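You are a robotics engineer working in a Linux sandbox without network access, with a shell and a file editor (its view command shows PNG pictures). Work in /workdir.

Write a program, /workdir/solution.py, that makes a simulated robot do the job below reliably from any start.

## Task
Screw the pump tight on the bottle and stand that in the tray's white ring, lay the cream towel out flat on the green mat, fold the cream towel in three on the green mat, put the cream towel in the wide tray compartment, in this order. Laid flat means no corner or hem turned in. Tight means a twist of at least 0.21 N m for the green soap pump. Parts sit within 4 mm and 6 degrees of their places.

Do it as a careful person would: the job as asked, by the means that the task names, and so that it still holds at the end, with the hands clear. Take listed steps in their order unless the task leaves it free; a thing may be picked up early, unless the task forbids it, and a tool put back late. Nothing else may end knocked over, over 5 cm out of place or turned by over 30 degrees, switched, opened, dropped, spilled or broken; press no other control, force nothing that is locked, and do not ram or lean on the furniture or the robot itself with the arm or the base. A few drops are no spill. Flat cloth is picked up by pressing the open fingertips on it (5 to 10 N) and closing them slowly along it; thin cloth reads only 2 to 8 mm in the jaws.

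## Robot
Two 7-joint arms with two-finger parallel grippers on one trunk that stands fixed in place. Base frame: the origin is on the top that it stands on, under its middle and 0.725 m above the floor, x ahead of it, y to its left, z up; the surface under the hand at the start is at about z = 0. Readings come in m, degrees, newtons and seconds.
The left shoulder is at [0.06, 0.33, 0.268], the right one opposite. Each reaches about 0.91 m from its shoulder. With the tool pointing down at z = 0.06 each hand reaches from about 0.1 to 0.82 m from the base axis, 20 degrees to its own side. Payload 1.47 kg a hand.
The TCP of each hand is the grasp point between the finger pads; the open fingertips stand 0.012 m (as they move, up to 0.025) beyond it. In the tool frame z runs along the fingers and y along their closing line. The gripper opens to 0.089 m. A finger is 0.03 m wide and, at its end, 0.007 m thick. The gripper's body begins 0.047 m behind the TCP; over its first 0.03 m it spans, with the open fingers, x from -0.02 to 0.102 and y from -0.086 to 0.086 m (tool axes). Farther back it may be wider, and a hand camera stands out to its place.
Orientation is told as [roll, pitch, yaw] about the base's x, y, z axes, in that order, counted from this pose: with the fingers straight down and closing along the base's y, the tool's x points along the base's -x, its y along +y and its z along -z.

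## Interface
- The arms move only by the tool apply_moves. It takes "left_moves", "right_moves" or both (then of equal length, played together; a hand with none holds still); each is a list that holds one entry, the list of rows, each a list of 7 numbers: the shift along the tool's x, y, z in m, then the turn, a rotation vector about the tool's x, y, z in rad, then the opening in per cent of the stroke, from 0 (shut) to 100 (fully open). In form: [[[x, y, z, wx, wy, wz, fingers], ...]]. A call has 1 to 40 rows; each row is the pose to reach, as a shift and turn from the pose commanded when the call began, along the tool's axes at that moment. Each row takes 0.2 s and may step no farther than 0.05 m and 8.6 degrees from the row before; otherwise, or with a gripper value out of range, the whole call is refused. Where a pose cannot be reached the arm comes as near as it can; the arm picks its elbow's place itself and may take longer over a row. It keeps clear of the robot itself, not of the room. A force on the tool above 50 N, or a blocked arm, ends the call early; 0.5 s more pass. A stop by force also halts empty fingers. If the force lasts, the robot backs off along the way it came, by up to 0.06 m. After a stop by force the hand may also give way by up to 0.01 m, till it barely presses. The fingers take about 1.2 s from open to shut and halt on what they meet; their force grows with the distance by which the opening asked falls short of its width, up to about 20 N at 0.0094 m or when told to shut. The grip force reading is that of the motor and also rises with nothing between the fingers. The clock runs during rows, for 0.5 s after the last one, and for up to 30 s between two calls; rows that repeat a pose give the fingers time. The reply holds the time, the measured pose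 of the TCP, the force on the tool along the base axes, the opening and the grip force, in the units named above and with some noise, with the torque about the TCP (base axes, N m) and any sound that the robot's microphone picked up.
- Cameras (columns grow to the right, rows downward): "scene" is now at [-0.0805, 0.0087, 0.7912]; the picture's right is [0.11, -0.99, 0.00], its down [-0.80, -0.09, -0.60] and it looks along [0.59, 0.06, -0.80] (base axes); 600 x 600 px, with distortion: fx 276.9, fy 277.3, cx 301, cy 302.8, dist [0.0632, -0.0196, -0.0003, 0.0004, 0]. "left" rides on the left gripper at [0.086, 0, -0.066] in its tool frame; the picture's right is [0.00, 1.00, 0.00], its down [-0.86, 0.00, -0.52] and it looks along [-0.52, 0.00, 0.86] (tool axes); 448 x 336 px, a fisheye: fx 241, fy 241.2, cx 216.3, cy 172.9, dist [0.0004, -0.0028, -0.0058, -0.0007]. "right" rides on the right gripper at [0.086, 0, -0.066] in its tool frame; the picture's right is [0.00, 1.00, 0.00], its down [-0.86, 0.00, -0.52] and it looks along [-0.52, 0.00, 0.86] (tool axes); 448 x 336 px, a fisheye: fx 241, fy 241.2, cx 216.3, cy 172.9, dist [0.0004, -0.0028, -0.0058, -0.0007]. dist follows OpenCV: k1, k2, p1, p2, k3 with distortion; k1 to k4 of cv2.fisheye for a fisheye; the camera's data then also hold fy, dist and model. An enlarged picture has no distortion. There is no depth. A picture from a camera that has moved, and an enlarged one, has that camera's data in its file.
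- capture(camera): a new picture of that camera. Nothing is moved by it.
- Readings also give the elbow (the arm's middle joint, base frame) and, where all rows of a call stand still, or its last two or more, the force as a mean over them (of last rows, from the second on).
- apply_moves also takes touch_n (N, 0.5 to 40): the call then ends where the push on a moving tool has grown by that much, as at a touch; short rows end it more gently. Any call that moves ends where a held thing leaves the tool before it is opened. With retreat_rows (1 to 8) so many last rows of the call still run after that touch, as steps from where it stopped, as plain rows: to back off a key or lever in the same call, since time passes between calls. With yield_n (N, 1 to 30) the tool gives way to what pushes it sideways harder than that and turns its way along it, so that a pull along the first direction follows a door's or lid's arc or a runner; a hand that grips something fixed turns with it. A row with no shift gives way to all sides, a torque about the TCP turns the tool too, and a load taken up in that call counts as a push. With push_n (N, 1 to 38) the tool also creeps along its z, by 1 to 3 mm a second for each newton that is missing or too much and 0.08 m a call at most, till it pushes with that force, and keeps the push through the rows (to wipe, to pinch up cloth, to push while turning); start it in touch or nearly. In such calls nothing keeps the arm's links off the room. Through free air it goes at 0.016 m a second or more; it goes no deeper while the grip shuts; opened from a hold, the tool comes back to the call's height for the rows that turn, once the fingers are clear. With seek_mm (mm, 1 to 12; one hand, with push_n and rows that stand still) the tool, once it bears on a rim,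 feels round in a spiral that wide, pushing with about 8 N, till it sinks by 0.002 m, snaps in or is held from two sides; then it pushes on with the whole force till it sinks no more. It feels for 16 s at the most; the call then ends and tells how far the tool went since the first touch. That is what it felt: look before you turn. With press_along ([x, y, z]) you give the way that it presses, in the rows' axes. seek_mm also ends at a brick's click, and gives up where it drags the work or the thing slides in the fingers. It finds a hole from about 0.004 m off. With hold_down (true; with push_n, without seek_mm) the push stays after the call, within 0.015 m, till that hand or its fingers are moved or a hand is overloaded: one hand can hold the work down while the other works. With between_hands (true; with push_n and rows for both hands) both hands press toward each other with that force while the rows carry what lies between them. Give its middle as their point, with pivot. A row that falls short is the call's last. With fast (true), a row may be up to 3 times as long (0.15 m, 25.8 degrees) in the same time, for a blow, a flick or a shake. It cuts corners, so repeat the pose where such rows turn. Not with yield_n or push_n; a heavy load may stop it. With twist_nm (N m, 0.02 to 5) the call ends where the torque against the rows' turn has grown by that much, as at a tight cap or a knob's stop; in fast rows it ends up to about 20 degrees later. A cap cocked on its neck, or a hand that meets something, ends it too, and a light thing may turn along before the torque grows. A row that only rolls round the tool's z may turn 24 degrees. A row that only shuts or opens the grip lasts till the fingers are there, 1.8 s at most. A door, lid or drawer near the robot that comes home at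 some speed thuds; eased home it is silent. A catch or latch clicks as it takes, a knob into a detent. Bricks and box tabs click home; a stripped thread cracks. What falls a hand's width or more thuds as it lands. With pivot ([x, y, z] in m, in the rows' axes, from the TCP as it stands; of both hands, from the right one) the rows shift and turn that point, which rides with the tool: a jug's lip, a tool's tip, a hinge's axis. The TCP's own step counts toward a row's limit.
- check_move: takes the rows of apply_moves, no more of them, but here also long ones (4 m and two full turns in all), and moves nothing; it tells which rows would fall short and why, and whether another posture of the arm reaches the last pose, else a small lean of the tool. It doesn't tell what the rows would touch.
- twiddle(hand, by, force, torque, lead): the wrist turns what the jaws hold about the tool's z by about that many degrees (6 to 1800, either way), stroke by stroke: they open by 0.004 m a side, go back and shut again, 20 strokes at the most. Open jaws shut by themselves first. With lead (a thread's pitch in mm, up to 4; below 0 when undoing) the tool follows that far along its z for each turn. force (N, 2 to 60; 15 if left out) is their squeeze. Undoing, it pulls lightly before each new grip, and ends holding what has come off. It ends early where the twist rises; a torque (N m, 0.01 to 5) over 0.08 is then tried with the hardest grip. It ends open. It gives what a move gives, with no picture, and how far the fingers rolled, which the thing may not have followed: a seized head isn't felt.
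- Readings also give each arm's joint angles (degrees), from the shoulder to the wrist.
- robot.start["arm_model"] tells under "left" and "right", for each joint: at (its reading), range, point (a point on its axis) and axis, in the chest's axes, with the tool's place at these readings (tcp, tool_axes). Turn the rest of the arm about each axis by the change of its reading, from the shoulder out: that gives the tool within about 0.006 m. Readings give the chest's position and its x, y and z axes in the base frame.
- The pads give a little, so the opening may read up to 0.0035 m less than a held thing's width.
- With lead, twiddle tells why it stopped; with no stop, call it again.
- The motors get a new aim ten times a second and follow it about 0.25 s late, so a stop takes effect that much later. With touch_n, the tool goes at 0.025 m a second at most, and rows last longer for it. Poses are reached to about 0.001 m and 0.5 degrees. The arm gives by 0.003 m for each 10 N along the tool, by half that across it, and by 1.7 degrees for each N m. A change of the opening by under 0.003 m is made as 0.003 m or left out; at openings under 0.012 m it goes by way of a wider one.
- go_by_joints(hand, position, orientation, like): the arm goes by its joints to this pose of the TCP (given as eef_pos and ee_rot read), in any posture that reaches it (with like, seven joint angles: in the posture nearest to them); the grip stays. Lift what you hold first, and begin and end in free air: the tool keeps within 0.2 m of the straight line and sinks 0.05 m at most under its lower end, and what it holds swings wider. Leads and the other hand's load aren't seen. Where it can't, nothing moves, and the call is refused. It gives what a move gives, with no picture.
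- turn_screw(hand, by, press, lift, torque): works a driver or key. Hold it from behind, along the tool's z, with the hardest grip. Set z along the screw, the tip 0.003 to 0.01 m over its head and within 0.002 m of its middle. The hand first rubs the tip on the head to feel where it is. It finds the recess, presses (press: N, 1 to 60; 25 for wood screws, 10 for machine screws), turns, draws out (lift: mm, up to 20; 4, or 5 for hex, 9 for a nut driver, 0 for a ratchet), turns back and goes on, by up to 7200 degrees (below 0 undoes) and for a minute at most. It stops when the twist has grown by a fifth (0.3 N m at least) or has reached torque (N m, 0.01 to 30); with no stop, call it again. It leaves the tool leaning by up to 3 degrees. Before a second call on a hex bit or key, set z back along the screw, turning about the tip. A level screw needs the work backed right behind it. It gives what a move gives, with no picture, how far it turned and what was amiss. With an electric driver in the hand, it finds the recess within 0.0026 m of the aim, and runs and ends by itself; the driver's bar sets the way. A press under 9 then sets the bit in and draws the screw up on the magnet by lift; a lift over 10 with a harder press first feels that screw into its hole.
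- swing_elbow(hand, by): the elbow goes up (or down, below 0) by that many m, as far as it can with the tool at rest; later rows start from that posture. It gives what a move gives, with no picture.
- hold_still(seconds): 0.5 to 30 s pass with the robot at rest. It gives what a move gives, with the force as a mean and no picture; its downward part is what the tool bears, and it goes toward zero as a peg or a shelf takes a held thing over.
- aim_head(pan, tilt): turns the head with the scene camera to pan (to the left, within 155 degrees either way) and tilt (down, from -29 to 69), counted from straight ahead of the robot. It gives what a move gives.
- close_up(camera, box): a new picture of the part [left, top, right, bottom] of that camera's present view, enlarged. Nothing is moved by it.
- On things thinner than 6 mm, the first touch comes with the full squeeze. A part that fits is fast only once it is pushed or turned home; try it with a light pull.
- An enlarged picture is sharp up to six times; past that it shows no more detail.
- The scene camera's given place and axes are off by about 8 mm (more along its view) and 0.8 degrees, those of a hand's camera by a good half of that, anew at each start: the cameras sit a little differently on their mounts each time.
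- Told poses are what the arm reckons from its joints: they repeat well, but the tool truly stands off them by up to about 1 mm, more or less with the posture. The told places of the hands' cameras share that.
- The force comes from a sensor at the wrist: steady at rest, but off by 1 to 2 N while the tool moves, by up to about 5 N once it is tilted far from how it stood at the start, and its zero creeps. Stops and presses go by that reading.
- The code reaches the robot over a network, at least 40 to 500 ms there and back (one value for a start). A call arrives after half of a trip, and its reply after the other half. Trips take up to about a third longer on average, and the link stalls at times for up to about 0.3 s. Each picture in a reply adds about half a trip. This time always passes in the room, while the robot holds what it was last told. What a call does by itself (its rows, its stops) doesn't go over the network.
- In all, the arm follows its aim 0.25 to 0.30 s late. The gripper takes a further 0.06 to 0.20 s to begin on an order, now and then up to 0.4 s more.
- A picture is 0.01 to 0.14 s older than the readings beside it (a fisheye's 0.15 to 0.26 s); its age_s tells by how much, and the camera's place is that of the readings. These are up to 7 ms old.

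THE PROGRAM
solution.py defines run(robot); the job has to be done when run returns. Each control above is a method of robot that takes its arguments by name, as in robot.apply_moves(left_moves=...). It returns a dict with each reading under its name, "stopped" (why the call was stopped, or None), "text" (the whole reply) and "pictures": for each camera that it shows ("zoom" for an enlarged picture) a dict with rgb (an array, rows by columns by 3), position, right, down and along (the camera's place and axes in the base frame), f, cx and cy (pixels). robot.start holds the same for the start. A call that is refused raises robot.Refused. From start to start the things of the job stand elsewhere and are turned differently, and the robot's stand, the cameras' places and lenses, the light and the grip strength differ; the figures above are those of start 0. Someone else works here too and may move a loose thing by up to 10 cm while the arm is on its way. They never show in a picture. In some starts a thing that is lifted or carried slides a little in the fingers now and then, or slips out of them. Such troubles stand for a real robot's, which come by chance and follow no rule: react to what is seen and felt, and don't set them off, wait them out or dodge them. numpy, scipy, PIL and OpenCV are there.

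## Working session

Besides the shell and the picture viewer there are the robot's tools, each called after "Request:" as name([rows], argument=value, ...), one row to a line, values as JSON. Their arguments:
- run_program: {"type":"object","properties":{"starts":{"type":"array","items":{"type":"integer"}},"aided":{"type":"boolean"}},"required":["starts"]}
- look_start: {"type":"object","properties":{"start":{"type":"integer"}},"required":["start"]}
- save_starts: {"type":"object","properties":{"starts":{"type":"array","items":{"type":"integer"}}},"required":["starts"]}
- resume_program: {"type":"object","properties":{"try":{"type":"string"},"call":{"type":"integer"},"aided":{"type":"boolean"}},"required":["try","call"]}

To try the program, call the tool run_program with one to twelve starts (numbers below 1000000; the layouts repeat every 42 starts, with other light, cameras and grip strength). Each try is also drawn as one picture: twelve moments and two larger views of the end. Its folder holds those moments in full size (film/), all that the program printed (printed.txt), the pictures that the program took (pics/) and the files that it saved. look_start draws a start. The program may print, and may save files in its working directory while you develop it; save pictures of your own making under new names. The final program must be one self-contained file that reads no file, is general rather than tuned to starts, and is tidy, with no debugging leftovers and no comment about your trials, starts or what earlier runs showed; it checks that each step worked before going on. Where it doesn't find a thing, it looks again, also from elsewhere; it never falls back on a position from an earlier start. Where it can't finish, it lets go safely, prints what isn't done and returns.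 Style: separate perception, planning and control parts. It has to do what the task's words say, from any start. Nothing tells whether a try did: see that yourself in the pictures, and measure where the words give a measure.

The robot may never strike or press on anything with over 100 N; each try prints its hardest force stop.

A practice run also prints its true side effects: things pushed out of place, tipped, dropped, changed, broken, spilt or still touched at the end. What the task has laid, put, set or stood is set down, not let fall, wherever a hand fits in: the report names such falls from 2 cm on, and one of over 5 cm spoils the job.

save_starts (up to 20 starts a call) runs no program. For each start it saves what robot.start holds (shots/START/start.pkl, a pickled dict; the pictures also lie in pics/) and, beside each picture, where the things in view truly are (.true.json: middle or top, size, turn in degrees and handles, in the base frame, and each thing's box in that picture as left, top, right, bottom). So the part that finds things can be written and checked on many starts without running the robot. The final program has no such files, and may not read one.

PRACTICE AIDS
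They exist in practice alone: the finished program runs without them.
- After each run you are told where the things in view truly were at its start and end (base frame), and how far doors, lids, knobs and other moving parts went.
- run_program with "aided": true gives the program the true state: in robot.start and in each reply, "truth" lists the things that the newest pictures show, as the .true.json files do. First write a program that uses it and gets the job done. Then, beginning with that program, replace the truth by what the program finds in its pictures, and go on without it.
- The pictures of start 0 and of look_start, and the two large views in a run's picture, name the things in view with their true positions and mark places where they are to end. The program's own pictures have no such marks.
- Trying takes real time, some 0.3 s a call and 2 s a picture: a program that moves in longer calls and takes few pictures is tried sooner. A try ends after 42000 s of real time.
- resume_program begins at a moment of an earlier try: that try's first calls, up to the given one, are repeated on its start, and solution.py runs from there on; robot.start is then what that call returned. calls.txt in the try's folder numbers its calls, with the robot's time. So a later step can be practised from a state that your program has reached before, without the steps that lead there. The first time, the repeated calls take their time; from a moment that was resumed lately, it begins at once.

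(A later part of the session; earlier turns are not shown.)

```bash
cd /workdir && cat src/45_eyes.py src/60_towel.py src/62_laundry.py dev/e12.py dev/e10.py dev/wrap.py
```

```text
class Eyes:
    """Takes pictures, moving a hand's camera where that is needed, and hands them to the perception."""

    def __init__(self, rig):
        self.rig, self.planner, self.room = rig, rig.planner, rig.planner.room
        self.errors = {camera: np.zeros(6) for camera in MOUNT_ERROR}
        self.whole = {camera: (self._place(camera), Picture(data)) for camera, data in rig.reply["pictures"].items()}
        self.casts = {camera: colour_cast([picture]) for camera, (_, picture) in self.whole.items()}
        self.glare = {camera: 20 * np.mean(picture.rgb.min(-1) > 245) for camera, (_, picture) in self.whole.items()}

    def _place(self, camera):
        return self.rig.pose(camera) if camera in HANDS else (np.zeros(3), np.eye(3))

    def _camera(self, camera):
        """The camera's last whole picture, as if it were taken from where the camera is now."""
        (then, then_axes), picture = self.whole[camera]
        now, axes = self._place(camera)
        return picture.carried(axes @ then_axes.T, now - axes @ then_axes.T @ then)

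    def _capture(self, camera):
        picture = Picture(self.rig.robot.capture(camera=camera)["pictures"][camera], self.casts[camera])
        self.whole[camera] = self._place(camera), picture
        return picture

    def picture(self, camera, around=None, radius=None):
        """A picture from the calibrated camera; with `around`, enlarged on a ball of that radius about that point."""
        view = self._camera(camera)
        if around is None:
            return corrected(self._capture(camera), view.axes, self.errors[camera])
        height, width = view.rgb.shape[:2]
        half = min(view.f * np.arctan(radius / np.linalg.norm(around - view.position)), height / 2)
        u, v = np.clip(view.project(around), half, np.array([width, height]) - half)
        box = [int(round(edge)) for edge in (u - half, v - half, u + half, v + half)]
        data = self.rig.robot.close_up(camera=camera, box=box)["pictures"]["zoom"]
        return corrected(Picture(data, self.casts[camera]), view.axes, self.errors[camera])

    def visit(self, hand, target, distance, yaws=range(0, 360, 30), slants=(0, 15, 30, 45)):
        """Brings a hand's camera to look at a target; False if the arm finds no such view."""
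        views = list(itertools.product(yaws, slants, (1.0, 1.2)))
        scripts = [[viewpoint(target, yaw, distance * more, 90 - slant)] for yaw, slant, more in views]
        costs = [slant / 15 + 3 * (more - 1) for _, slant, more in views]
        try:
            self.rig.begin(hand, self.planner.one(hand, scripts, self.rig.joints(), costs))
        except Mishap:
            return False
        self.rig.settle(hand)
        return True

    def survey(self):
        """Finds the mat and the tray, and calibrates all cameras on the mat's edges."""
        rig, room = self.rig, self.room
        shots = [(camera, picture.axes, Picture(picture.data, self.casts[camera])) for camera, (_, picture) in self.whole.items()]

        def shoot(camera):
            picture = self._capture(camera)
            shots.append((camera, picture.axes, picture))
        for hand in HANDS:
            rig.swing_to(hand, READY_POSTURE)
            shoot(hand)
            rig.rest(hand)
        shoot("scene")
        for pan in (None, 0, 45, -45):
            if pan is not None:
                rig.aim_head(pan, 55)
                shoot("scene")
            pictures = [shot[2] for shot in shots]
            mat, mat_seen = find_rectangle(pictures, MAT_SIZE, 0.0, MAT, [TABLE])
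            tray, tray_seen = find_rectangle(pictures, TRAY_SIZE, 0.012, TRAY, [MAT, TABLE])
            if mat_seen > 0.3 and tray_seen > 0.6:
                break
        else:
            raise Failure("the mat or the tray is not in sight")
        room.mat, room.tray = mat, tray
        room.things["survey"] = np.array([[*tray.centre[:2], 0.0, 0.24]])
        target = at_height(mat.centre, 0.0) + [max(0.0, 0.25 - mat.centre[0]), 0, 0]
        for hand in HANDS:
            for yaw in (90, 180, 270):
                if self.visit(hand, target, 0.42, (yaw - 15, yaw, yaw + 15)):
                    shoot(hand)
            rig.rest(hand)
        del room.things["survey"]
        self.casts = {camera: colour_cast([p for c, _, p in shots if c == camera]) for camera in MOUNT_ERROR}
        shots = [(camera, mount, Picture(picture.data, self.casts[camera])) for camera, mount, picture in shots]
        room.mat, self.errors = calibrate(shots, mat)
        self.overviews = [corrected(picture, mount, self.errors[camera]) for camera, mount, picture in shots]
        room.tray = refine_tray(self.overviews, tray)

    def search(self, name, spots, examine):
        """Looks down on each spot in turn, with either hand, until examine(hand, spot) finds the thing."""
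        for distance, spot in itertools.product((0.36, 0.46), spots):
            for hand in sorted(HANDS, key=lambda h: self.glare[h] - self.rig.holds(h) - SIDE[h] * (spot[1] - 0.03)):
                self.rig.rest(OTHER[hand])
                if self.visit(hand, spot, distance):
                    found = examine(hand, self.room.floor(spot))
                    if found is not None:
                        return found
        raise Failure(f"the {name} is nowhere to be seen")

    def ring_near(self, hand, spot, reach):
        spot = at_height(spot, TRAY_FLOOR)
        ring, plain = find_circles(self.picture(hand, spot, reach + 0.04), spot, reach, [RING_CIRCLE])
        return ring if plain > 0.4 else None

    def neck_near(self, hand, foot, circles=NECK_CIRCLES, least=0.35):
        """The foot of the open bottle, seen from close above."""
        foot = self.room.floor(foot)
        foot, plain = find_circles(self.picture(hand, foot + UP * NECK_HEIGHT, 0.04), foot, 0.018, circles)
        return foot if plain > least else None

    def bottle_near(self, hand, spot):
        foot, plain = find_circles(self.picture(hand, spot, 0.19), spot, 0.17, BOTTLE_CIRCLES)
        if plain < 0.1 or not self.visit(hand, foot + UP * NECK_HEIGHT, 0.22):
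            return None
        first, facing = self.neck_near(hand, foot), bearing(-self.rig.pose(hand)[1][:, 0])
        if first is None or not self.visit(hand, first + UP * NECK_HEIGHT, 0.22, facing + np.array([180, 150, 210]), (0, 15)):
            return first
        second = self.neck_near(hand, first)
        return None if second is None else (first + second) / 2

    def pump_near(self, hand, spot, with_bottle):
        for green in green_spots(self.picture(hand), spot, 0.3)[:3]:
            pump = PumpView(self.picture(hand, green, 0.07)).find(green, self.room.floor(green)[2], with_bottle)
            if pump.match > 0.65:
                return pump
        return None

    def pump_view(self, hand, pump):
        return PumpView(self.picture(hand, pump.collar + pump.stem * 0.016, 0.042))

    def hidden(self, picture, camera):
        """Tells which points the robot's own parts hide from a camera."""
        joints = self.rig.joints()
        parts = [POLE_BALLS + [0, 0, 0, 0.012], [[0.06, 0.33 * side, 0.0, 0.08] for side in (1, -1)], [[0, 0, 0.0, 0.052]]]
        parts += [np.column_stack([self.planner.arms[hand].balls(joints[hand][None])[0], BALL_RADII + 0.008])
                  for hand in HANDS if hand != camera]
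        balls = np.vstack(parts)
        balls = balls[np.linalg.norm(balls[:, :3] - picture.position, axis=1) > 0.15]
        return lambda points: behind_balls(picture.position, points, balls)

    def towel(self, camera="scene", around=None, radius=0.36):
        """The towel's outline; by default all of the mat is looked at."""
        around = self.room.mat.centre if around is None else at_height(around, 0.0)
        picture = self.picture(camera, around, radius) if camera == "scene" else self.picture(camera)
        return Outline(picture, around, radius, self.hidden(picture, camera))


# ---------------------------------------------------------------- the job: the towel

LONG_SPAN = TOWEL_SIZE[0] - 0.035
DIAGONAL_SPAN = 0.41


class Cloth:
    """The hands' skills with the towel."""

    def __init__(self, rig, eyes):
        self.rig, self.eyes, self.planner, self.room = rig, eyes, rig.planner, rig.planner.room
        self.site = choose_site(self.room)
        self.seen = None

    def look(self):
        """The towel's outline, seen with the arms out of the way."""
        for hand in HANDS + HANDS[:1]:
            self.rig.rest(hand)
        self.seen = self.eyes.towel()
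        if not len(self.seen.points):
            raise Mishap("the towel is not to be seen")
        return self.seen

    def still_there(self):
        if self.seen.differs(self.eyes.towel()):
            raise Mishap("the towel has moved")

    def press(self, hand, pinch):
        """Sets the fingertips on the cloth; gives the way down in the tool's axes."""
        self.rig.carry(hand, pinch.pose(0.055), grip=percent(pinch.opening), step=0.03)
        self.rig.move(hand, pinch.pose(0.008), step=0.004, touch_n=3)
        return (self.rig.pose(hand)[1].T @ -UP).tolist()

    def pinch(self, hand, pinch, push=8):
        """Pinches the cloth from the hover pose."""
        rig, down = self.rig, self.press(hand, pinch)
        rig.set_fingers([hand], *np.linspace(percent(pinch.opening), 0, 5), push_n=push, press_along=down)
        rig.shift(hand, UP * 0.008)
        if not rig.holds(hand):
            raise Mishap("the fingers closed on nothing")

    def spread(self, hand, pinch):
        """Undoes a pinch: sets the fingertips down and opens them along the cloth."""
        rig = self.rig
        position, axes = rig.pose(hand)
        rig.move(hand, (at_height(position, 0.01), axes), step=0.004, touch_n=2)
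        rig.set_fingers([hand], *np.linspace(10, percent(pinch.opening), 5), push_n=4, press_along=(axes.T @ -UP).tolist())
        rig.shift(hand, UP * 0.08, step=0.025)

    def let_go(self, hands):
        rig = self.rig
        rig.set_fingers(hands, 25, 50)
        rig.follow({hand: [(rig.pose(hand)[0] + UP * 0.08, rig.pose(hand)[1])] for hand in hands}, step=0.025)

    def carry(self, scripts, **options):
        """Moves hands that must get through and keep their hold on the cloth."""
        if not self.rig.follow(scripts, **options) or not all(map(self.rig.holds, scripts)):
            raise Mishap(self.rig.stopped() or "the towel was lost or a pose was out of reach")

    def plan_one(self, ways_of, hands=HANDS):
        """The hand that suits best, its plans and the ways that they follow; or None."""
        options = []
        for hand in hands:
            ways = ways_of(hand)
            plans = self.planner.one(hand, [w.poses for w in ways], self.rig.joints(), [w.cost for w in ways]) if ways else []
            options += [(hand, plans, ways)] if plans else []
        return max(options, key=lambda option: option[1][0].merit, default=None)

    def plan_two(self, choices, from_here=()):
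        """The best pair of plans, from choices of (ways for both hands, cost), or None."""
        options = []
        for ways, cost in choices:
            plans = all(ways.values()) and self.planner.both({h: [w.poses for w in ways[h]] for h in HANDS}, self.rig.joints(),
                                                             {h: [w.cost + cost / 2 for w in ways[h]] for h in HANDS}, from_here)
            options += [{h: (plans[h], ways[h][plans[h].index].pinch) for h in HANDS}] if plans else []
        return max(options, key=lambda option: option["left"][0].merit, default=None)

    def take_with_both(self, chosen, hands=HANDS):
        """Brings the hands over their places and pinches."""
        now = self.rig.joints()
        goals = {hand: chosen[hand][0].joints[0] for hand in HANDS}
        for hand in sorted(hands, key=lambda h: not self.planner.route(OTHER[h], goals[OTHER[h]], {**now, h: goals[h]})):
            self.rig.begin(hand, [chosen[hand][0]], check=False)
        if len(hands) > 1:
            self.still_there()
        for hand in hands:
            self.pinch(hand, chosen[hand][1])

    def stretch(self, limit):
        """Draws the hands apart until the cloth is taut; gives the distance between them."""
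        rig = self.rig
        (left, left_axes), (right, right_axes) = rig.pose("left"), rig.pose("right")
        more = unit(left - right) * (limit - np.linalg.norm(left - right)) / 2
        rig.follow({"left": [(left + more, left_axes)], "right": [(right - more, right_axes)]}, step=0.004, touch_n=3)
        return float(np.linalg.norm(rig.pose("left")[0] - rig.pose("right")[0]))

    def lay(self, chosen, span, limit):
        """Lifts the towel with both hands, stretches it and lays it down."""
        self.carry({hand: chosen[hand][0].poses[2:4] for hand in HANDS}, step=0.03)
        wider = self.site.along * (self.stretch(limit) - 0.002 - span) / 2
        way = {hand: [(p + wider * SIDE[hand], r) for p, r in chosen[hand][0].poses[4:]] for hand in HANDS}
        self.carry({hand: way[hand][:2] for hand in HANDS}, step=0.025, rest=5)
        self.carry({hand: way[hand][2:] for hand in HANDS}, step=0.018)
        if not VAR["spread"]:
            return self.let_go(HANDS)
        for hand in HANDS:
            self.spread(hand, chosen[hand][1])

    def lay_by_hem(self, first, second, style):
        """Lays the towel out by the corners of a long hem that has the cloth to its left; False if the arms can't."""
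        pinches = [corner_pinches(self.room, corner, style(corner, unit(corner.point - other.point))) for corner, other in ((first, second), (second, first))]
        choices = [({hand: lay_ways(self.site, hand, pinches[hand != leader], LONG_SPAN, 0.24, sense) for hand in HANDS},
                    0.0 if (leader == "left") == (sense < 0) else 1.5)
                   for leader in HANDS for sense in (1, -1) if SIDE[leader] * (first.point - second.point)[1] > -0.12]
        chosen = self.plan_two(choices)
        if chosen:
            self.take_with_both(chosen)
            self.lay(chosen, LONG_SPAN, TOWEL_SIZE[0])
        return bool(chosen)

    def lay_by_diagonal(self, corner):
        """Trails the towel from a corner, takes the corner that trails last, and lays it doubled; False if the arms can't."""
        rig, site = self.rig, self.site
        found = self.plan_one(lambda h: trail_ways(site, h, corner_pinches(self.room, corner, WIDE_PINCH)))
        if not found:
            return False
        hand, plans, ways = found
        plan = rig.begin(hand, plans)
        held, other = ways[plan.index].pinch, OTHER[hand]
        self.still_there()
        self.pinch(hand, held)
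        self.carry({hand: plan.poses[2:4]}, step=0.03, rest=8)
        self.carry({hand: plan.poses[4:6]}, step=0.02)
        trailed, choices = self.eyes.towel(), []
        if len(trailed.points):
            tail = trailed.far_end(at_height(rig.pose(hand)[0], 0.0), -site.along * SIDE[hand])
            pinches = {hand: [held], other: corner_pinches(self.room, tail, WIDE_PINCH)}
            choices = [({h: lay_ways(site, h, pinches[h], DIAGONAL_SPAN, 0.2, sense) for h in HANDS}, 0.0) for sense in (1, -1)]
            for way in (way for ways, _ in choices for way in ways[hand]):
                way.poses[:3] = [rig.pose(hand)] * 3
        chosen = self.plan_two(choices, [hand])
        if chosen:
            self.take_with_both(chosen, [other])
            self.lay(chosen, DIAGONAL_SPAN, DIAGONAL_SPAN)
        else:
            self.carry({hand: plan.poses[6:]}, step=0.025)
            self.let_go([hand])
        return True

    def smooth(self, strokes):
        """Makes the longest of the strokes that each hand can make, if they lie apart; False if none."""
        done = {}
        for stroke in strokes:
            if len(done) == 2 or any(np.linalg.norm(stroke[0] - start) < 0.22 for start in done.values()):
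                continue
            found = self.plan_one(lambda h: stroke_ways(self.room, *stroke), [h for h in HANDS if h not in done])
            if found:
                hand, plans, ways = found
                plan = self.rig.begin(hand, plans)
                down = self.press(hand, ways[plan.index].pinch)
                self.rig.shift(hand, stroke[1], step=0.006, push_n=4, press_along=down)
                self.rig.move(hand, plan.poses[-1], step=0.025)
                self.rig.rest(hand)
                done[hand] = stroke[0]
        return bool(done)

    def fold(self, box, end, flap, style):
        """Turns a flap of that length over, from one end of the towel; False if the arms can't."""
        out = box.along * end
        corners = [tip for tip in self.seen.tips(box) if (tip.point - box.centre) @ out > 0]
        crease = box.centre + out * (box.size[0] / 2 - flap)
        ways = [[way for pinch in corner_pinches(self.room, corner, style(corner, out), 3)
                 for way in fold_ways([pinch], out, 2 * (pinch.point - crease) @ out)] for corner in corners]
        chosen = self.plan_two([(dict(zip(HANDS, order)), 0.0) for order in (ways, ways[::-1])])
        if not chosen:
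            return False
        self.take_with_both(chosen)
        self.carry({hand: chosen[hand][0].poses[2:-1] for hand in HANDS}, step=0.015, step_angle=5)
        self.rig.set_fingers(HANDS, 20, 35)
        self.rig.follow({hand: chosen[hand][0].poses[-1:] for hand in HANDS}, step=0.012)
        return True

    def stow(self, packet, style):
        """Carries the folded towel into the compartment; False if no arm can."""
        ways = stow_ways(self.room, packet, style)
        found = self.plan_one(lambda hand: ways)
        if not found:
            return False
        hand = found[0]
        plan = self.rig.begin(hand, found[1])
        self.still_there()
        self.pinch(hand, ways[plan.index].pinch, 10)
        self.carry({hand: plan.poses[2:4]}, step=0.02)
        self.carry({hand: plan.poses[4:5]}, step=0.025, step_angle=6, rest=8)
        self.carry({hand: plan.poses[5:-1]}, step=0.012)
        self.rig.set_fingers([hand], 30, 55)
        self.rig.move(hand, plan.poses[-1], step=0.02)
        return True

    def free_hands(self):
        """Lowers the towel if it is held, and lets go."""
        rig = self.rig
        holding = [hand for hand in HANDS if rig.holds(hand)]
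        if holding:
            rig.follow({hand: [(at_height(rig.pose(hand)[0], 0.07), rig.pose(hand)[1])] for hand in holding}, step=0.025)
        low = [hand for hand in HANDS if rig.pose(hand)[0][2] < 0.3]
        if low:
            self.let_go(low)


VAR = {"spread": False, "lay": lambda c, out: SMALL_PINCH, "fold": lambda c, out: SMALL_PINCH, "stow": (0.02, 0, 0.05), "tip": (70, 50, 30, 0)}
FLAT_SHARE = 0.96
FIRST_FLAP = 0.13


class Laundry:
    """Lays the towel out, folds it in three and stows it."""

    def __init__(self, cloth):
        self.cloth, self.room = cloth, cloth.room
        self.lays = self.strokes = 0

    def on_site(self, box):
        site = self.cloth.site
        return np.linalg.norm(box.centre - site.centre) < 0.04 and abs(wrap(box.yaw - site.yaw, 180)) < 12

    def lies_flat(self, seen):
        box = seen.rectangle()
        return seen.share > FLAT_SHARE and seen.shortfall(Box(box.centre, box.yaw, TOWEL_SIZE)) < 0.014 and self.on_site(box)

    def unfold(self, seen):
        """Opens a towel that lies doubled along its diagonal by the long hem of its upper flap."""
        flaps = seen.flaps()
        if not flaps:
            return False
        notch, ((a, far_a), (b, far_b)) = flaps
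        upper = hem_strength(seen.view.picture, notch, notch - a.point) > hem_strength(seen.view.picture, notch, notch - b.point)
        first, second = (a, far_a) if upper else (far_b, b)
        return np.linalg.norm(first.point - second.point) > 0.3 and self.cloth.lay_by_hem(first, second, lambda c, out: WIDE_PINCH)

    def improve(self, seen):
        """Does the one thing that is likeliest to bring the towel nearer to lying flat."""
        cloth = self.cloth
        if seen.share > 0.65 and any(cloth.lay_by_hem(a, b, VAR["lay"]) for _, a, b in seen.long_sides()[:2]):
            return
        if 0.35 < seen.share < 0.75 and self.unfold(seen):
            return
        if not any(cloth.lay_by_diagonal(corner) for corner in seen.best_corners()[:4]):
            raise Failure("the towel is out of reach")


def along(inset,opening): return lambda c,out:(inset,wrap(bearing(out)+90-c.inward,180),opening)
def across(inset,opening): return lambda c,out:(inset,wrap(bearing(out)-c.inward,180),opening)
STY=dict(S=lambda c,o:SMALL_PINCH,W=lambda c,o:WIDE_PINCH,T=lambda c,o:TIP_PINCH,Li=along(0.04,0.04),Lo=along(0.02,0.05),Pi=across(0.04,0.04),Po=across(0.02,0.05))
STOW=dict(a5=(0.02,0,0.05),a8=(0.02,0,0.08),sc=(0.012,90,0.07))
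TABLE_={0:'S 0 S a5',2:'S 1 Lo sc',12:'T 0 T a8',29:'Li 1 Pi sc',16:'Lo 0 Lo a5',28:'Pi 1 S0 sc',1:'S 1 T sc',3:'T 1 Lo a8',17:'Lo 1 S a5',36:'W 1 Pi a5',11:'Li 0 Li sc',13:'Po 0 Po a8'}
def run(robot):
    spy=Spy(robot); lay,spread,fold,stow=TABLE_[which(robot)].split(); log('VARIANT',which(robot),lay,spread,fold,stow)
    if fold=='S0': fold='S'; VAR['tip']=(0,)
    VAR.update(spread=spread=='1',lay=STY[lay])
    try:
        rig,eyes=quick(spy); cl=Cloth(rig,eyes); job=Laundry(cl); log('site',show(cl.site))
        trace(cl,'look lay_by_hem lay_by_diagonal smooth fold stow stretch free_hands',lambda:tw(spy)); trace(job,'unfold')
        real=cl.pinch
        def pinch(hand,p,*a):
            log('PINCH',hand,p.point,p.outlet,p.twist,p.lean); real(hand,p,*a); rig.shift(hand,UP*0.02,rest=1); spy.capture(camera=hand)
        cl.pinch=pinch
        def do(f):
            try: return f(cl.look())
            except Mishap as e: log('MISHAP',e); cl.free_hands()
        now=lambda:rig.reply['clock']
        def opening(seen):
            if seen.share>0.72 and seen.long_sides(): VAR['open']=True
            job.improve(seen); return VAR.get('open')
        while now()<230 and not do(opening): pass
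        if not VAR.get('open'): cl.look(); return print('not opened')
        for _ in range(2):
            if now()<270: do(lambda seen:seen.share>0.75 and not job.lies_flat(seen) and cl.smooth(smoothing_strokes(seen)[0]))
        do(lambda seen:cl.fold(seen.rectangle(),1,FIRST_FLAP,STY[fold]))
        def second(seen):
            box=seen.rectangle().facing(cl.site.yaw); return cl.fold(box,-1,box.size[0]/2,STY[fold])
        do(second)
        globals()['compartment']=lambda tray:Box(cl.site.centre,cl.site.yaw,COMPARTMENT_SIZE[::-1])
        do(lambda seen:cl.stow(seen.rectangle(),STOW[stow]))
        cl.look()
    except Exception as e: log(_tb.format_exc()); print('EXC',repr(e))
def run(robot):
    import os; log(os.getcwd())
    spy=Spy(robot); pl=Planner(robot.start,Room()); rig=Rig(spy,pl); eyes=Eyes(rig)
    try:
        eyes.survey(); surveyed(spy,eyes); dump_state(eyes); instrument(spy,rig,eyes)
        D=Dispenser(rig,eyes)
        def limit():
            true_pump(spy)
            if spy.n>330: raise RuntimeError('limit')
        trace(D,'put_back find_ring find_bottle pick check_hold feel_in seat insert hand_over take_from_above twist tighten stand_in_ring leave_in_ring',limit)
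        trace(globals(),'fit_pump find_circles')
        D.run(); surveyed(spy,eyes); print('pump done',rig.reply['clock'],spy.n)
    except Exception as e: log(_tb.format_exc()); print('EXC',repr(e))
import warnings; warnings.filterwarnings('ignore',message='Gimbal')
def instrument(spy,rig,eyes):
    real=eyes.picture
    def picture(*a,**k):
        p=real(*a,**k); _pk.dump(dict(pic=p.data,cast=p.cast,camera=a[0],truth=dict(spy.truth),pose={h:rig.pose(h) for h in HANDS},joints=rig.joints()),open(f'c{spy.n:03d}.pkl','wb')); return p
    eyes.picture=picture
def show(v):
    if isinstance(v,Pump): return f'Pump(c={v.collar},stem={v.stem},noz={bearing(v.nozzle):.0f},m={v.match:.2f})'
    if isinstance(v,Box): return f'Box({v.centre[:2]},{v.yaw:.1f},{v.size})'
    if isinstance(v,Corner): return f'Corner({v.point[:2]},in={v.inward:.0f},ang={v.angle:.0f},f={v.fault:.1f})'
    if isinstance(v,Outline): return f'Outline(area={v.share:.2f},{[show(c) for c in v.corners]})'
    if isinstance(v,(tuple,list)): return '('+','.join(show(x) for x in v[:6])+')'
    if isinstance(v,dict): return '{'+','.join(f'{k}:{show(x)}' for k,x in v.items())+'}'
    if isinstance(v,np.ndarray): return str(v) if v.size<5 else '[..]'
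    if isinstance(v,float): return f'{v:.4g}'
    return str(v)[:60] if isinstance(v,(int,str,bool,type(None))) else '.'
def trace(obj,names,after=None):
    for name in names.split():
        def wrap_(f,name=name):
            def g(*a,**k):
                log('ENTER',name,show(a))
                try: r=f(*a,**k)
                except Failure as e: log('RAISE',name,repr(e)); raise
                log('LEAVE',name,show(r))
                if after: after()
                return r
            return g
        if isinstance(obj,dict): obj[name]=wrap_(obj[name])
        else: setattr(obj,name,wrap_(getattr(obj,name)))
def true_pump(spy):
    T=spy.truth; P=T.get('green soap pump'); H=T.get('green soap pump head')
    if not P: return
    c=np.array(P['centre'])
    if P['tilt']<30: a=UP
    else:
        a=heading(P['yaw']+90); a=a*np.sign(a@((np.array(H['centre'])-c) if H else heading(T['washstand tray']['yaw'])))
    B=T.get('ribbed bottle',{})
    log('    TRUE collar',c+0.034*a,'stem',a,'tilt',P['tilt'],'yaw',P['yaw'],'| bottle',B.get('centre'),B.get('tilt'),B.get('yaw'))
def surveyed(spy,eyes):
    if 'green mat' not in spy.truth or 'washstand tray' not in spy.truth: return
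    tr=true_room(spy); room=eyes.room
    d=lambda x,y:f'{1000*(x.centre-y.centre)[0]:5.1f} {1000*(x.centre-y.centre)[1]:5.1f} {wrap(x.yaw-y.yaw,180):5.1f}'
    log('SURVEY mat',d(room.mat,tr.mat),'tray',d(room.tray,tr.tray),'true ring',tr.tray.world(*RING_IN_TRAY))
def dump_state(eyes):
    room=eyes.room; b=lambda x:(x.centre.tolist(),x.yaw,x.size.tolist())
    log('STATE',repr(dict(errors={k:v.tolist() for k,v in eyes.errors.items()},casts={k:np.asarray(v).tolist() for k,v in eyes.casts.items()},mat=b(room.mat),tray=b(room.tray),things={k:v.tolist() for k,v in room.things.items()})))
```

```bash
cd /workdir && cat src/36_pump_plan.py src/50_pump.py
```

```text
# ---------------------------------------------------------------- planning: the pump and the bottle

COLLAR_ON_RIM = 0.099           # heights of the collar's middle over the floor that the bottle stands on
COLLAR_ON_THREAD = 0.093
COLLAR_SEATED = 0.088
COLLAR_IN_SIGHT = 0.2
SIDE_GRIP_LEAN = 20.0
GRIP_ABOVE_COLLAR = 0.016
BODY_BELOW_COLLAR = 0.056
THREAD_PITCH = 0.004


class Held:
    """The pump as it sits in a hand."""

    def __init__(self, pose, pump):
        self.collar, self.axes = pose[1].T @ (pump.collar - pose[0]), pose[1].T @ pump.axes

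    def pump(self, pose):
        return Pump(pose[0] + pose[1] @ self.collar, pose[1] @ self.axes)

    def pointing(self, stem, collar, axes):
        """The tool pose close to `axes` that gives the pump's stem a direction and puts its collar at a point."""
        axes = Rotation.align_vectors([stem], [axes @ self.axes[:, 2]])[0].as_matrix() @ axes
        return collar - axes @ self.collar, axes

    def upright(self, collar, axes):
        return self.pointing(UP, collar, axes)

    def sighting(self, target, height, axes, through):
        """The upright pose, with the collar at a height, that shows a target in line with a point of the tool frame."""
        position, axes = self.upright(UP * height, axes)
        eye, sight = position + axes @ CAMERA_IN_TOOL, axes @ (through - CAMERA_IN_TOOL)
        return position + target - eye - sight * (target[2] - eye[2]) / sight[2], axes


def bottle_balls(foot, with_pump=False):
    sizes = [(0.02, 0.028), (0.05, 0.028), (0.08, 0.02)] + [(0.11, 0.03)] * with_pump
    return np.array([[*(foot + UP * height), radius] for height, radius in sizes])


def side_grip(pump, way, lean):
    """The pose that takes the collar from a side, with the camera at the head's end."""
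    way = unit(way - pump.stem * (way @ pump.stem))
    axes = turn(np.cross(way, pump.stem), -lean) @ np.column_stack([pump.stem, np.cross(way, pump.stem), way])
    return pump.collar - axes[:, 2] * COLLAR_RADIUS + pump.stem * 0.002, axes


def pick_ways(pump):
    """Directions and leans for taking the collar, each with its cost."""
    if pump.upright:
        return [(heading(yaw), SIDE_GRIP_LEAN, 0.0) for yaw in range(0, 360, 20)]
    return [(turn(pump.stem, roll) @ -UP, lean, abs(lean - SIDE_GRIP_LEAN) / 15 + abs(roll) / 8)
            for lean in (20, 10, 30, 0, -20) for roll in (0, -12, 12)]


def pick_script(pump, way, lean):
    grip, axes = side_grip(pump, way, lean)
    near = grip - unit(way) * 0.05
    hover = near + UP * 0.06
    return [(hover, axes), (near, axes), (grip, axes), (at_height(grip, 0.2), axes)]


def lay_down_scripts(held, tray, foot):
    """Ways of laying the pump in the tray, off the bottle, so that it is easily taken again."""
    scripts = []
    for side, yaw in itertools.product((-0.085, 0.0, 0.085), range(0, 360, 45)):
        stem = heading(tray.yaw + yaw)
        middle = tray.world(COMPARTMENT_IN_TRAY[0], side, TRAY_FLOOR + COLLAR_RADIUS)
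        if np.linalg.norm(middle - foot) > 0.11:
            pose = held.pointing(stem, middle + stem * 0.015, tool(bearing(-stem)))
            again = side_grip(held.pump(pose), -UP, SIDE_GRIP_LEAN)
            scripts.append([(pose[0] + UP * 0.16, pose[1]), (pose[0] + UP * 0.02, pose[1]), again])
    return scripts


def insertion_scripts(held, foot):
    """Ways of bringing the pump down on the neck, starting it on the thread and lifting the bottle, with their costs."""
    scripts, costs = [], []
    for yaw, twist in itertools.product(range(0, 360, 15), (30, 0)):
        axes = tool(yaw, SIDE_GRIP_LEAN - 90)
        down = [held.upright(foot + UP * z, turn(UP, -less) @ axes)
                for z, less in ((COLLAR_IN_SIGHT, 0), (COLLAR_ON_THREAD, 0), (COLLAR_ON_THREAD, twist), (0.17, twist))]
        looks = [held.sighting(foot + UP * NECK_HEIGHT, foot[2] + z, axes, [0, 0, -0.01]) for z in (0.25, COLLAR_IN_SIGHT)]
        scripts.append(looks + down)
        costs.append(0.0 if twist else 1.0)
    return scripts, costs


def screw_scripts(pump):
    """Half a turn with the fingers down over the head and the nozzle out between them."""
    grip, nozzle = pump.collar + UP * GRIP_ABOVE_COLLAR, bearing(pump.nozzle)
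    return [[(grip + UP * 0.1, tool(yaw)), (grip, tool(yaw)), (grip, tool(yaw - 90)), (grip, tool(yaw - 180))]
            for yaw in (nozzle, nozzle + 180)]


def holder_scripts(collar):
    """Ways of closing in on the bottle's body with the fingers level."""
    body = collar - UP * BODY_BELOW_COLLAR
    return [[(body - heading(way) * back, tool(way, 90)) for back in (0.1, 0.004)] for way in range(0, 360, 15)]


def plan_handover(planner, hand, held, pose, now):
    """Plans lifting the bottle to where the other hand can hold its body and this one can then turn the collar."""
    holder, collar = OTHER[hand], held.pump(pose).collar
    lifted, options = held.upright(at_height(collar, max(0.17, collar[2])), pose[1]), []
    angles = np.array([0, -35, 35, -70, 70, -110, 110])
    for share, height in itertools.product((0.0, 0.35, 0.7, 1.0), (0.24, 0.3)):
        spot = at_height(collar + (np.array([0.42, 0.0, 0.0]) - collar) * share, height)
        shows = [held.upright(spot, turn(UP, angle) @ pose[1]) for angle in angles]
        scripts = [[pose, lifted, show, (show[0] - unit(show[1][:, 2] * [1, 1, 0]) * 0.07, show[1])] for show in shows]
        for mine in planner.one(hand, scripts, now, np.abs(angles) / 350, from_here=True)[:3]:
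            showing = {**now, hand: mine.joints[mine.stops[2]]}
            theirs = planner.reachable(holder, planner.one(holder, holder_scripts(spot), showing), showing)
            if theirs:
                after = {hand: mine.joints[-1], holder: theirs.joints[-1]}
                screw = planner.reachable(hand, planner.one(hand, screw_scripts(held.pump(mine.poses[2])), after), after)
                if screw:
                    options.append((mine.merit + theirs.merit + screw.merit - 1.2 * share - 12 * height, mine, theirs))
    return max(options, key=lambda option: option[0])[1:] if options else None


def ring_scripts(held, ring):
    """Ways of carrying the bottle to where the camera sees the ring past it, and of lowering it into the ring."""
    return [[held.sighting(ring, 0.17, tool(yaw), CAMERA_IN_TOOL + [0, 0, 1])]
            + [held.upright(ring + UP * z, tool(yaw)) for z in (0.13, COLLAR_SEATED, 0.165)] for yaw in range(0, 360, 20)]


def ring_grip(planner, hand, pose, pump, ring, now):
    """The grip on the collar, leaning no more than need be, from which the ring is best reached."""
    options = [(-np.inf, pose)]
    for lean in (0, -22, 22, -40, 40):
        spin = turn(pose[1][:, 1], lean)
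        grip = pump.collar + spin @ (pose[0] - pump.collar), spin @ pose[1]
        plans = planner.one(hand, ring_scripts(Held(grip, pump), ring), {**now, OTHER[hand]: REST_POSTURE})
        if plans and (lean == 0 or planner.one(hand, [[pose, grip]], now, from_here=True)):
            options.append((plans[0].merit - abs(lean) / 30, grip))
    return max(options, key=lambda option: option[0])[1]


def next_probe(tried, capture):
    """The level offset at which a hole most likely lies, after it was missed at the offsets tried."""
    grid = np.stack(np.meshgrid(*[np.linspace(-5, 5, 41) * capture] * 2), -1).reshape(-1, 2)
    odds = np.exp(-np.sum(grid ** 2, 1) / (2 * (1.5 * capture) ** 2))
    for miss in tried:
        odds *= 1 - 0.93 * np.exp(-(np.sum((grid - miss[:2]) ** 2, 1) / capture ** 2) ** 2)
    return at_height(grid[ndimage.gaussian_filter(odds.reshape(41, 41), 2.0).argmax()], 0.0)


# ---------------------------------------------------------------- the job: the pump and the bottle

SEATED_TWIST = 0.19
TIGHT_TWIST = 0.30
LEAST_TWIST = 0.24
# How far the pump may be off a guess: in the fingers, lying on a floor and standing upright.
IN_HAND_SPREAD = (0.0006, 0.004, 0.004, 5, 0.5, 8)
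LYING_SPREAD = (0.005, 0.0005, 0.005, 1, 8, 12)
UPRIGHT_SPREAD = (0.005, 0.005, 0.005, 1, 1, 20)


class Dispenser:
    """Puts the pump into the bottle, screws it tight and stands the bottle in the ring."""

    def __init__(self, rig, eyes):
        self.rig, self.eyes, self.planner, self.room = rig, eyes, rig.planner, rig.planner.room
        self.joined = self.confirmed = False
        self.foot = self.ring = None
        self.last_seen = self.room.tray.centre
        self.held = None

    def run(self):
        for _ in range(8):
            try:
                return self.attempt()
            except Mishap as mishap:
                print("trying the pump again:", mishap)
                self.put_back()
        raise Failure("the pump could not be screwed on and stood in the ring")

    def put_back(self):
        """Frees the hands: the pump alone is laid in the tray, the bottle is stood where it stood."""
        rig = self.rig
        for hand in sorted(HANDS, key=rig.gap, reverse=True):
            if rig.holds(hand) and rig.holds(OTHER[hand]):
                self.withdraw(hand)
            elif not rig.holds(hand):
                rig.set_down(hand)
        for hand in filter(rig.holds, HANDS):
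            rig.rest(OTHER[hand])
            if self.joined or rig.gap(hand) > 0.04:
                self.room.things.clear()
                offset = rig.pose(hand)[0] - self.held.pump(rig.pose(hand)).collar if rig.gap(hand) < 0.04 else -UP * BODY_BELOW_COLLAR
                scripts = [[(self.foot + UP * height + turn(UP, yaw) @ offset, turn(UP, yaw) @ rig.pose(hand)[1])
                            for height in (0.2, COLLAR_ON_THREAD + 0.015)] for yaw in range(0, 360, 20)]
            else:
                scripts = lay_down_scripts(self.held, self.room.tray, self.foot)
            plan = rig.begin(hand, self.planner.one(hand, scripts, rig.joints()))
            rig.move(hand, plan.poses[1], step=0.02)
            self.last_seen = plan.poses[1][0]
            rig.set_down(hand, plan.poses[1][0][2] - 0.03)
        self.room.things.clear()

    def withdraw(self, hand):
        """Opens the fingers and draws them back from the bottle."""
        self.rig.set_fingers([hand], 70, 100)
        position, axes = self.rig.pose(hand)
        self.rig.move(hand, (position - axes[:, 2] * 0.1, axes), step=0.03)

    def attempt(self):
        self.find_ring()
        pump = self.eyes.search("pump", self.spots(self.last_seen), lambda h, spot: self.eyes.pump_near(h, spot, self.joined))
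        self.joined |= pump.upright
        if not self.joined:
            self.find_bottle()
        hand = self.pick(pump)
        if not self.joined:
            self.insert(hand)
        pump = self.hand_over(hand)
        self.take_from_above(hand, pump)
        self.tighten(hand)
        self.stand_in_ring(hand)

    def spots(self, first):
        tray = self.room.tray
        return [at_height(first, 0.0), *tray.world([0, 0, 0.12, -0.12], [0.15, -0.15, 0, 0]), self.room.mat.centre]

    def find_ring(self):
        spots = self.spots(self.room.tray.centre)
        self.ring = self.eyes.search("ring", spots, lambda hand, spot: self.eyes.ring_near(hand, spot, 0.16))
        self.room.tray = oriented_tray(self.room.tray, self.ring)

    def find_bottle(self):
        self.foot = self.eyes.search("bottle", self.spots(self.room.tray.centre), self.eyes.bottle_near)
        self.room.things["bottle"] = bottle_balls(self.foot)
        for hand in filter(self.rig.holds, HANDS):
            self.rig.rest(OTHER[hand])

    def pick_plans(self, hand, pump, ways):
        """Plans for taking the pump, and their worth with the insertion that is to follow."""
        now = {hand: self.rig.joints()[hand], OTHER[hand]: REST_POSTURE}
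        plans = self.planner.one(hand, [pick_script(pump, *way[:2]) for way in ways], now, [way[2] for way in ways])
        if not plans:
            return -np.inf, plans
        held = Held(plans[0].poses[2], pump)
        scripts = insertion_scripts(held, self.room.floor(pump.collar) if self.joined else self.foot)[0]
        onward = [self.planner.one(hand, scripts[::2], now, ignore=["bottle"]),
                  self.planner.one(hand, [[(self.ring + UP * 0.15, tool(yaw, lean))] for yaw in range(0, 360, 60)
                                          for lean in (0, 22)], now, ignore=["bottle"])]
        return plans[0].merit + sum(found[0].merit if found else -10 for found in onward), plans

    def pick(self, pump):
        """Takes the pump by its collar, from the side; gives the hand that holds it."""
        rig, eyes, ways = self.rig, self.eyes, pick_ways(pump)
        self.last_seen = pump.collar
        options = {hand: self.pick_plans(hand, pump, ways) for hand in HANDS}
        hand = max(HANDS, key=lambda h: options[h][0])
        rig.rest(OTHER[hand])
        rig.set_fingers([hand], 70)
        plan = rig.begin(hand, options[hand][1])
        views = []
        for pose in plan.poses[:2]:
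            rig.carry(hand, pose, step=0.025, rest=1)
            views.append(eyes.pump_view(hand, pump))
            seen = fit_pump(views, pump, UPRIGHT_SPREAD if pump.upright else LYING_SPREAD)
            if seen.match < 0.65:
                raise Mishap("the pump is no longer where it was seen")
            pump = seen
        script = pick_script(pump, *ways[plan.index][:2])
        rig.carry(hand, script[1], grip=60)
        rig.move(hand, script[2], step=0.008, touch_n=6)
        rig.set_fingers([hand], 0)
        self.held = Held(rig.pose(hand), pump)
        self.held.collar[1] = 0.0
        if not 0.024 < rig.gap(hand) < 0.034:
            rig.set_fingers([hand], 70)
            raise Mishap("the fingers missed the collar")
        rig.carry(hand, script[3], step=0.025)
        if self.joined:
            rig.begin(hand, self.planner.one(hand, [[self.held.upright(at_height(pump.collar, 0.22), tool(yaw, -70))]
                                                    for yaw in range(0, 360, 20)], rig.joints()))
        return hand

    def check_hold(self, hand):
        """Looks how the pump sits in the fingers; False if it has slid since it was last seen."""
        pose = self.rig.pose(hand)
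        seen = known = self.held.pump(pose)
        view, closing = self.eyes.pump_view(hand, known), pose[1][:, 1]
        frame = np.column_stack([closing, np.cross(known.stem, closing), known.stem])
        for _ in range(2):
            seen = fit_pump([view], seen, IN_HAND_SPREAD, frame)
        if seen.match < 0.55 or not 0.024 < self.rig.gap(hand) < 0.031:
            raise Mishap("the pump has slipped")
        slide = frame.T @ (seen.collar - known.collar)
        tilt = np.degrees(np.arctan2(seen.stem @ frame[:, 1], seen.stem @ known.stem))
        firm = abs(tilt) < 2.5 and abs(slide[1]) < 0.002 and abs(slide[2]) < 0.005
        share, roll = 0.5 if firm else 1.0, turn(known.stem, bearing(known.axes.T @ seen.nozzle))
        self.held = Held(pose, Pump(known.collar + frame[:, 1:] @ slide[1:] * share, turn(closing, -tilt * share) @ roll @ known.axes))
        return firm

    def press(self, hand, axes, point, clearance=0.003, force=6.0):
        """Brings the collar over a point and lowers it until it bears; gives where the collar is, or None."""
        rig = self.rig
        position, now = rig.pose(hand)
        above = self.held.upright(point + UP * clearance, axes)
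        rig.move(hand, (at_height(position, max(position[2], above[0][2])), now), above,
                 self.held.upright(point - UP * 0.016, axes), step=0.004, touch_n=force)
        if rig.lost_hold():
            raise Mishap("the pump has slipped")
        return self.held.pump(rig.pose(hand)).collar if rig.stopped() else None

    def feel_in(self, hand, axes, centre, aside, capture, tried, count):
        """Feels for a rim's height beside its centre, then presses round about until the held part sinks in."""
        rim = self.press(hand, axes, centre + aside, 0.008, 3.0)
        if rim is None or abs(rim[2] - centre[2]) > 0.008:
            return False
        centre = at_height(centre, rim[2])
        for _ in range(count):
            collar = self.press(hand, axes, centre + next_probe(tried, capture))
            if collar is None or collar[2] > centre[2] + 0.005:
                break
            if collar[2] < centre[2] - 0.0033:
                return True
            tried.append(collar - centre)
        return False

    def aim_at_neck(self, hand):
        """Holds the pump over the neck, and makes sure that both are as they were seen; gives the plan."""
        rig = self.rig
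        for _ in range(3):
            scripts, costs = insertion_scripts(self.held, self.foot)
            plan = rig.begin(hand, self.planner.one(hand, scripts, rig.joints(), costs, ignore=["bottle"]))
            rig.carry(hand, plan.poses[1], step=0.02, rest=2)
            if not self.check_hold(hand):
                scripts = [[rig.pose(hand)] + script[1:] for script in insertion_scripts(self.held, self.foot)[0]]
                if not self.planner.one(hand, [scripts[plan.index]], rig.joints(), from_here=True, ignore=["bottle"]):
                    continue
                rig.carry(hand, scripts[plan.index][1], step=0.02, rest=2)
                self.check_hold(hand)
            foot, before = self.eyes.neck_near(hand, self.foot, BOTTLE_CIRCLES, 0.2), self.foot
            if self.confirmed or (foot is not None and np.linalg.norm(foot - before) < 0.005):
                self.confirmed = False
                return plan
            rig.carry(hand, plan.poses[0])
            self.find_bottle()
            self.confirmed = np.linalg.norm(self.foot - before) < 0.005
        raise Mishap("the bottle's neck is not to be seen under the pump")

    def seat(self, hand, axes):
        """With the tube in the neck, presses the collar down on the thread."""
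        tried = []
        for _ in range(3):
            sunk = self.feel_in(hand, axes, self.foot + UP * COLLAR_ON_RIM, axes[:, 1] * 0.004, 0.001, tried, 8)
            self.rig.settle(hand)
            firm = self.check_hold(hand)
            if sunk and not firm:
                collar = self.press(hand, axes, self.held.pump(self.rig.pose(hand)).collar, 0.002)
                sunk = collar is not None and collar[2] < self.foot[2] + COLLAR_ON_RIM - 0.0033
            if sunk or (firm and not tried):
                return sunk
            tried = tried if firm else []
        return False

    def insert(self, hand):
        """Lowers the pump into the neck, presses its collar on the thread and starts it."""
        rig = self.rig
        for again in (True, True, False):
            plan = self.aim_at_neck(hand)
            axes = plan.poses[2][1]
            rig.carry(hand, self.held.upright(self.foot + UP * COLLAR_IN_SIGHT, axes), step=0.01)
            if (rig.move(hand, self.held.upright(self.foot + UP * (COLLAR_ON_RIM + 0.01), axes), step=0.005, touch_n=3.5)
                    and self.seat(hand, axes)):
                self.joined = True
                del self.room.things["bottle"]
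                pump = self.held.pump(rig.pose(hand))
                rig.carry(hand, self.held.upright(pump.collar - UP * 0.0005, plan.poses[4][1]), step_angle=4)
                return
            position, now = rig.pose(hand)
            rig.carry(hand, (at_height(position, plan.poses[0][0][2]), now), step=0.015)
            if again:
                self.find_bottle()
        raise Mishap("the pump does not go into the bottle")

    def hand_over(self, hand):
        """Lifts the bottle by the collar and gives its body to the other hand; gives the pump's place."""
        rig, holder = self.rig, OTHER[hand]
        plans = plan_handover(self.planner, hand, self.held, rig.pose(hand), rig.joints())
        if plans is None:
            raise Mishap("the hands can't meet at the bottle")
        mine, theirs = plans[0].poses, plans[1].poses
        self.last_seen = mine[2][0]
        rig.carry(hand, *mine[1:3], step=0.02, step_angle=6)
        rig.set_fingers([holder], 100)
        rig.begin(holder, [plans[1]])
        self.check_hold(hand)
        rig.carry(hand, self.held.upright(theirs[1][0] + theirs[1][1][:, 2] * 0.004 + UP * BODY_BELOW_COLLAR, mine[2][1]))
        rig.carry(holder, theirs[1], step=0.02)
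        rig.set_fingers([holder], 70, 62, 0)
        if rig.gap(holder) < 0.04:
            self.joined = False
            self.room.things["bottle"] = bottle_balls(self.foot)
            rig.move(holder, theirs[0], grip=100)
            raise Mishap("the bottle did not come along")
        pump, (middle, axes) = self.held.pump(rig.pose(hand)), rig.pose(holder)
        pump = Pump(pump.collar + axes[:, 1] * ((middle - pump.collar) @ axes[:, 1]), turn(UP, bearing(pump.nozzle)))
        rig.set_fingers([hand], 50, 100)
        rig.carry(hand, mine[3], step=0.025)
        self.room.things["bottle"] = bottle_balls(pump.collar - UP * COLLAR_ON_THREAD, True)
        return pump

    @staticmethod
    def upright_pump(views, collar):
        guesses = [Pump(collar, turn(UP, yaw)) for yaw in range(0, 360, 15)]
        return fit_pump(views, max(guesses, key=lambda pump: sum(view.match(pump)[0] for view in views)), UPRIGHT_SPREAD)

    def take_from_above(self, hand, pump):
        """Brings the open fingers down round the collar."""
        rig = self.rig
        plan = rig.begin(hand, self.planner.one(hand, screw_scripts(pump), rig.joints(), ignore=["bottle"]))
        del self.room.things["bottle"]
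        (grip, axes), views = plan.poses[1], []
        for height in (0.1, 0.035):
            rig.carry(hand, (grip + UP * height, axes), step=0.025, rest=1)
            views.append(self.eyes.pump_view(hand, pump))
        seen = self.upright_pump(views, pump.collar)
        if seen.match < 0.55:
            raise Mishap("the bottle has slipped")
        pump = Pump(seen.collar, turn(UP, bearing(seen.nozzle)))
        rig.carry(hand, screw_scripts(pump)[plan.index][1], step=0.015)
        self.held = Held(rig.pose(hand), pump)

    def roll(self, hand, angle, step, pitch=THREAD_PITCH, **options):
        """Rolls the tool clockwise along the thread; gives the angle that it went."""
        rig, before = self.rig, self.rig.pose(hand)[1]
        count = int(np.ceil(abs(angle) / step))
        angles = angle * np.arange(1, count + 1) / count
        rig.send({hand: [[0, 0, float(pitch * a / 360), 0, 0, float(np.radians(a)), rig.grip[hand]] for a in angles]}, **options)
        went = bearing((before.T @ rig.pose(hand)[1])[:, 0])
        return angle / 2 + wrap(went - angle / 2)

    def twist(self, hand):
        """The twist between the hands, as both wrists feel it."""
        self.rig.wait(0.6)
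        if self.rig.gap(hand) < 0.025 or self.rig.gap(OTHER[hand]) < 0.04:
            raise Mishap("the bottle has slipped")
        return (self.rig.torque(hand)[2] - self.rig.torque(OTHER[hand])[2]) / 2

    def tighten(self, hand):
        """Screws the collar down by half turns, and in small steps from where it seats; ends holding it."""
        rig, seated = self.rig, []
        for _ in range(7):
            rig.wait(0.8)
            slack = (rig.torque(hand)[2] - rig.torque(OTHER[hand])[2]) / 2
            rig.set_fingers([hand], 45, 0)
            went = 0.0
            while went < 175:
                if not seated:
                    went += max(self.roll(hand, 180 - went, 8, twist_nm=0.15), 0.5)
                    if not rig.stopped():
                        break
                went += self.roll(hand, 4, 2)
                twist = self.twist(hand) - slack
                if seated or twist > SEATED_TWIST:
                    seated.append(twist)
                if sum(t > TIGHT_TWIST for t in seated) > 1 or (len(seated) > 7 and max(seated) > LEAST_TWIST):
                    return
                if len(seated) > 10:
                    raise Mishap("the fingers slip on the collar")
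            rig.set_fingers([hand], 100)
            self.roll(hand, -180, 22, pitch=0.0)
        raise Mishap("the collar does not seat")

    def stand_in_ring(self, hand):
        """Takes the bottle from the holding hand and lowers it into the ring."""
        rig, holder = self.rig, OTHER[hand]
        self.held.collar[:2] = 0.0
        pose = rig.pose(hand)
        pump = self.held.pump(pose)
        grip = ring_grip(self.planner, hand, pose, pump, self.ring, rig.joints())
        if not np.allclose(grip[1], pose[1]):
            rig.set_fingers([hand], 55)
            rig.carry(hand, grip, step_angle=5)
            rig.set_fingers([hand], 0)
            self.held = Held(rig.pose(hand), pump)
            self.held.collar[1] = 0.0
        self.withdraw(holder)
        self.room.things["bottle"] = bottle_balls(pump.collar - UP * COLLAR_SEATED, True)
        rig.rest(holder)
        del self.room.things["bottle"]
        for _ in range(3):
            scripts = ring_scripts(self.held, self.ring)
            plans = self.planner.one(hand, [[rig.pose(hand)] + s for s in scripts], rig.joints(), from_here=True,
                                     costs=[abs(wrap(bearing(s[0][1][:, 0]) - bearing(rig.pose(hand)[1][:, 0]))) / 200 for s in scripts])
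            plan = plans[0] if plans else rig.begin(hand, self.planner.one(hand, scripts, rig.joints()))
            look, above = scripts[plan.index][:2]
            self.last_seen = self.ring
            rig.carry(hand, look, step=0.025, rest=2)
            ring = self.eyes.ring_near(hand, self.ring, 0.02)
            if ring is None:
                self.find_ring()
                continue
            self.ring = ring
            rig.carry(hand, self.held.upright(ring + UP * 0.12, above[1]), step=0.02)
            if self.feel_in(hand, above[1], ring + UP * (COLLAR_SEATED + 0.01), self.room.tray.across * 0.012, 0.0025, [], 12):
                return self.leave_in_ring(hand)
            rig.carry(hand, above, step=0.02)
        raise Mishap("the bottle does not go into the ring")

    def leave_in_ring(self, hand):
        """Lets go, and looks whether the bottle stands upright in the ring."""
        rig, views = self.rig, []
        pump = Pump(self.ring + UP * COLLAR_SEATED, np.eye(3))
        rig.set_fingers([hand], 45, 100)
        for rise in (0.035, 0.04):
            rig.carry(hand, (rig.pose(hand)[0] + UP * rise, rig.pose(hand)[1]), step=0.025, rest=1)
            views.append(self.eyes.pump_view(hand, pump))
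        seen = self.upright_pump(views, pump.collar)
        if seen.match < 0.6 or np.linalg.norm((seen.collar - pump.collar)[:2]) > 0.007:
            raise Mishap("the bottle does not stand in the ring")
        self.room.things["bottle"] = bottle_balls(self.ring, True)
```

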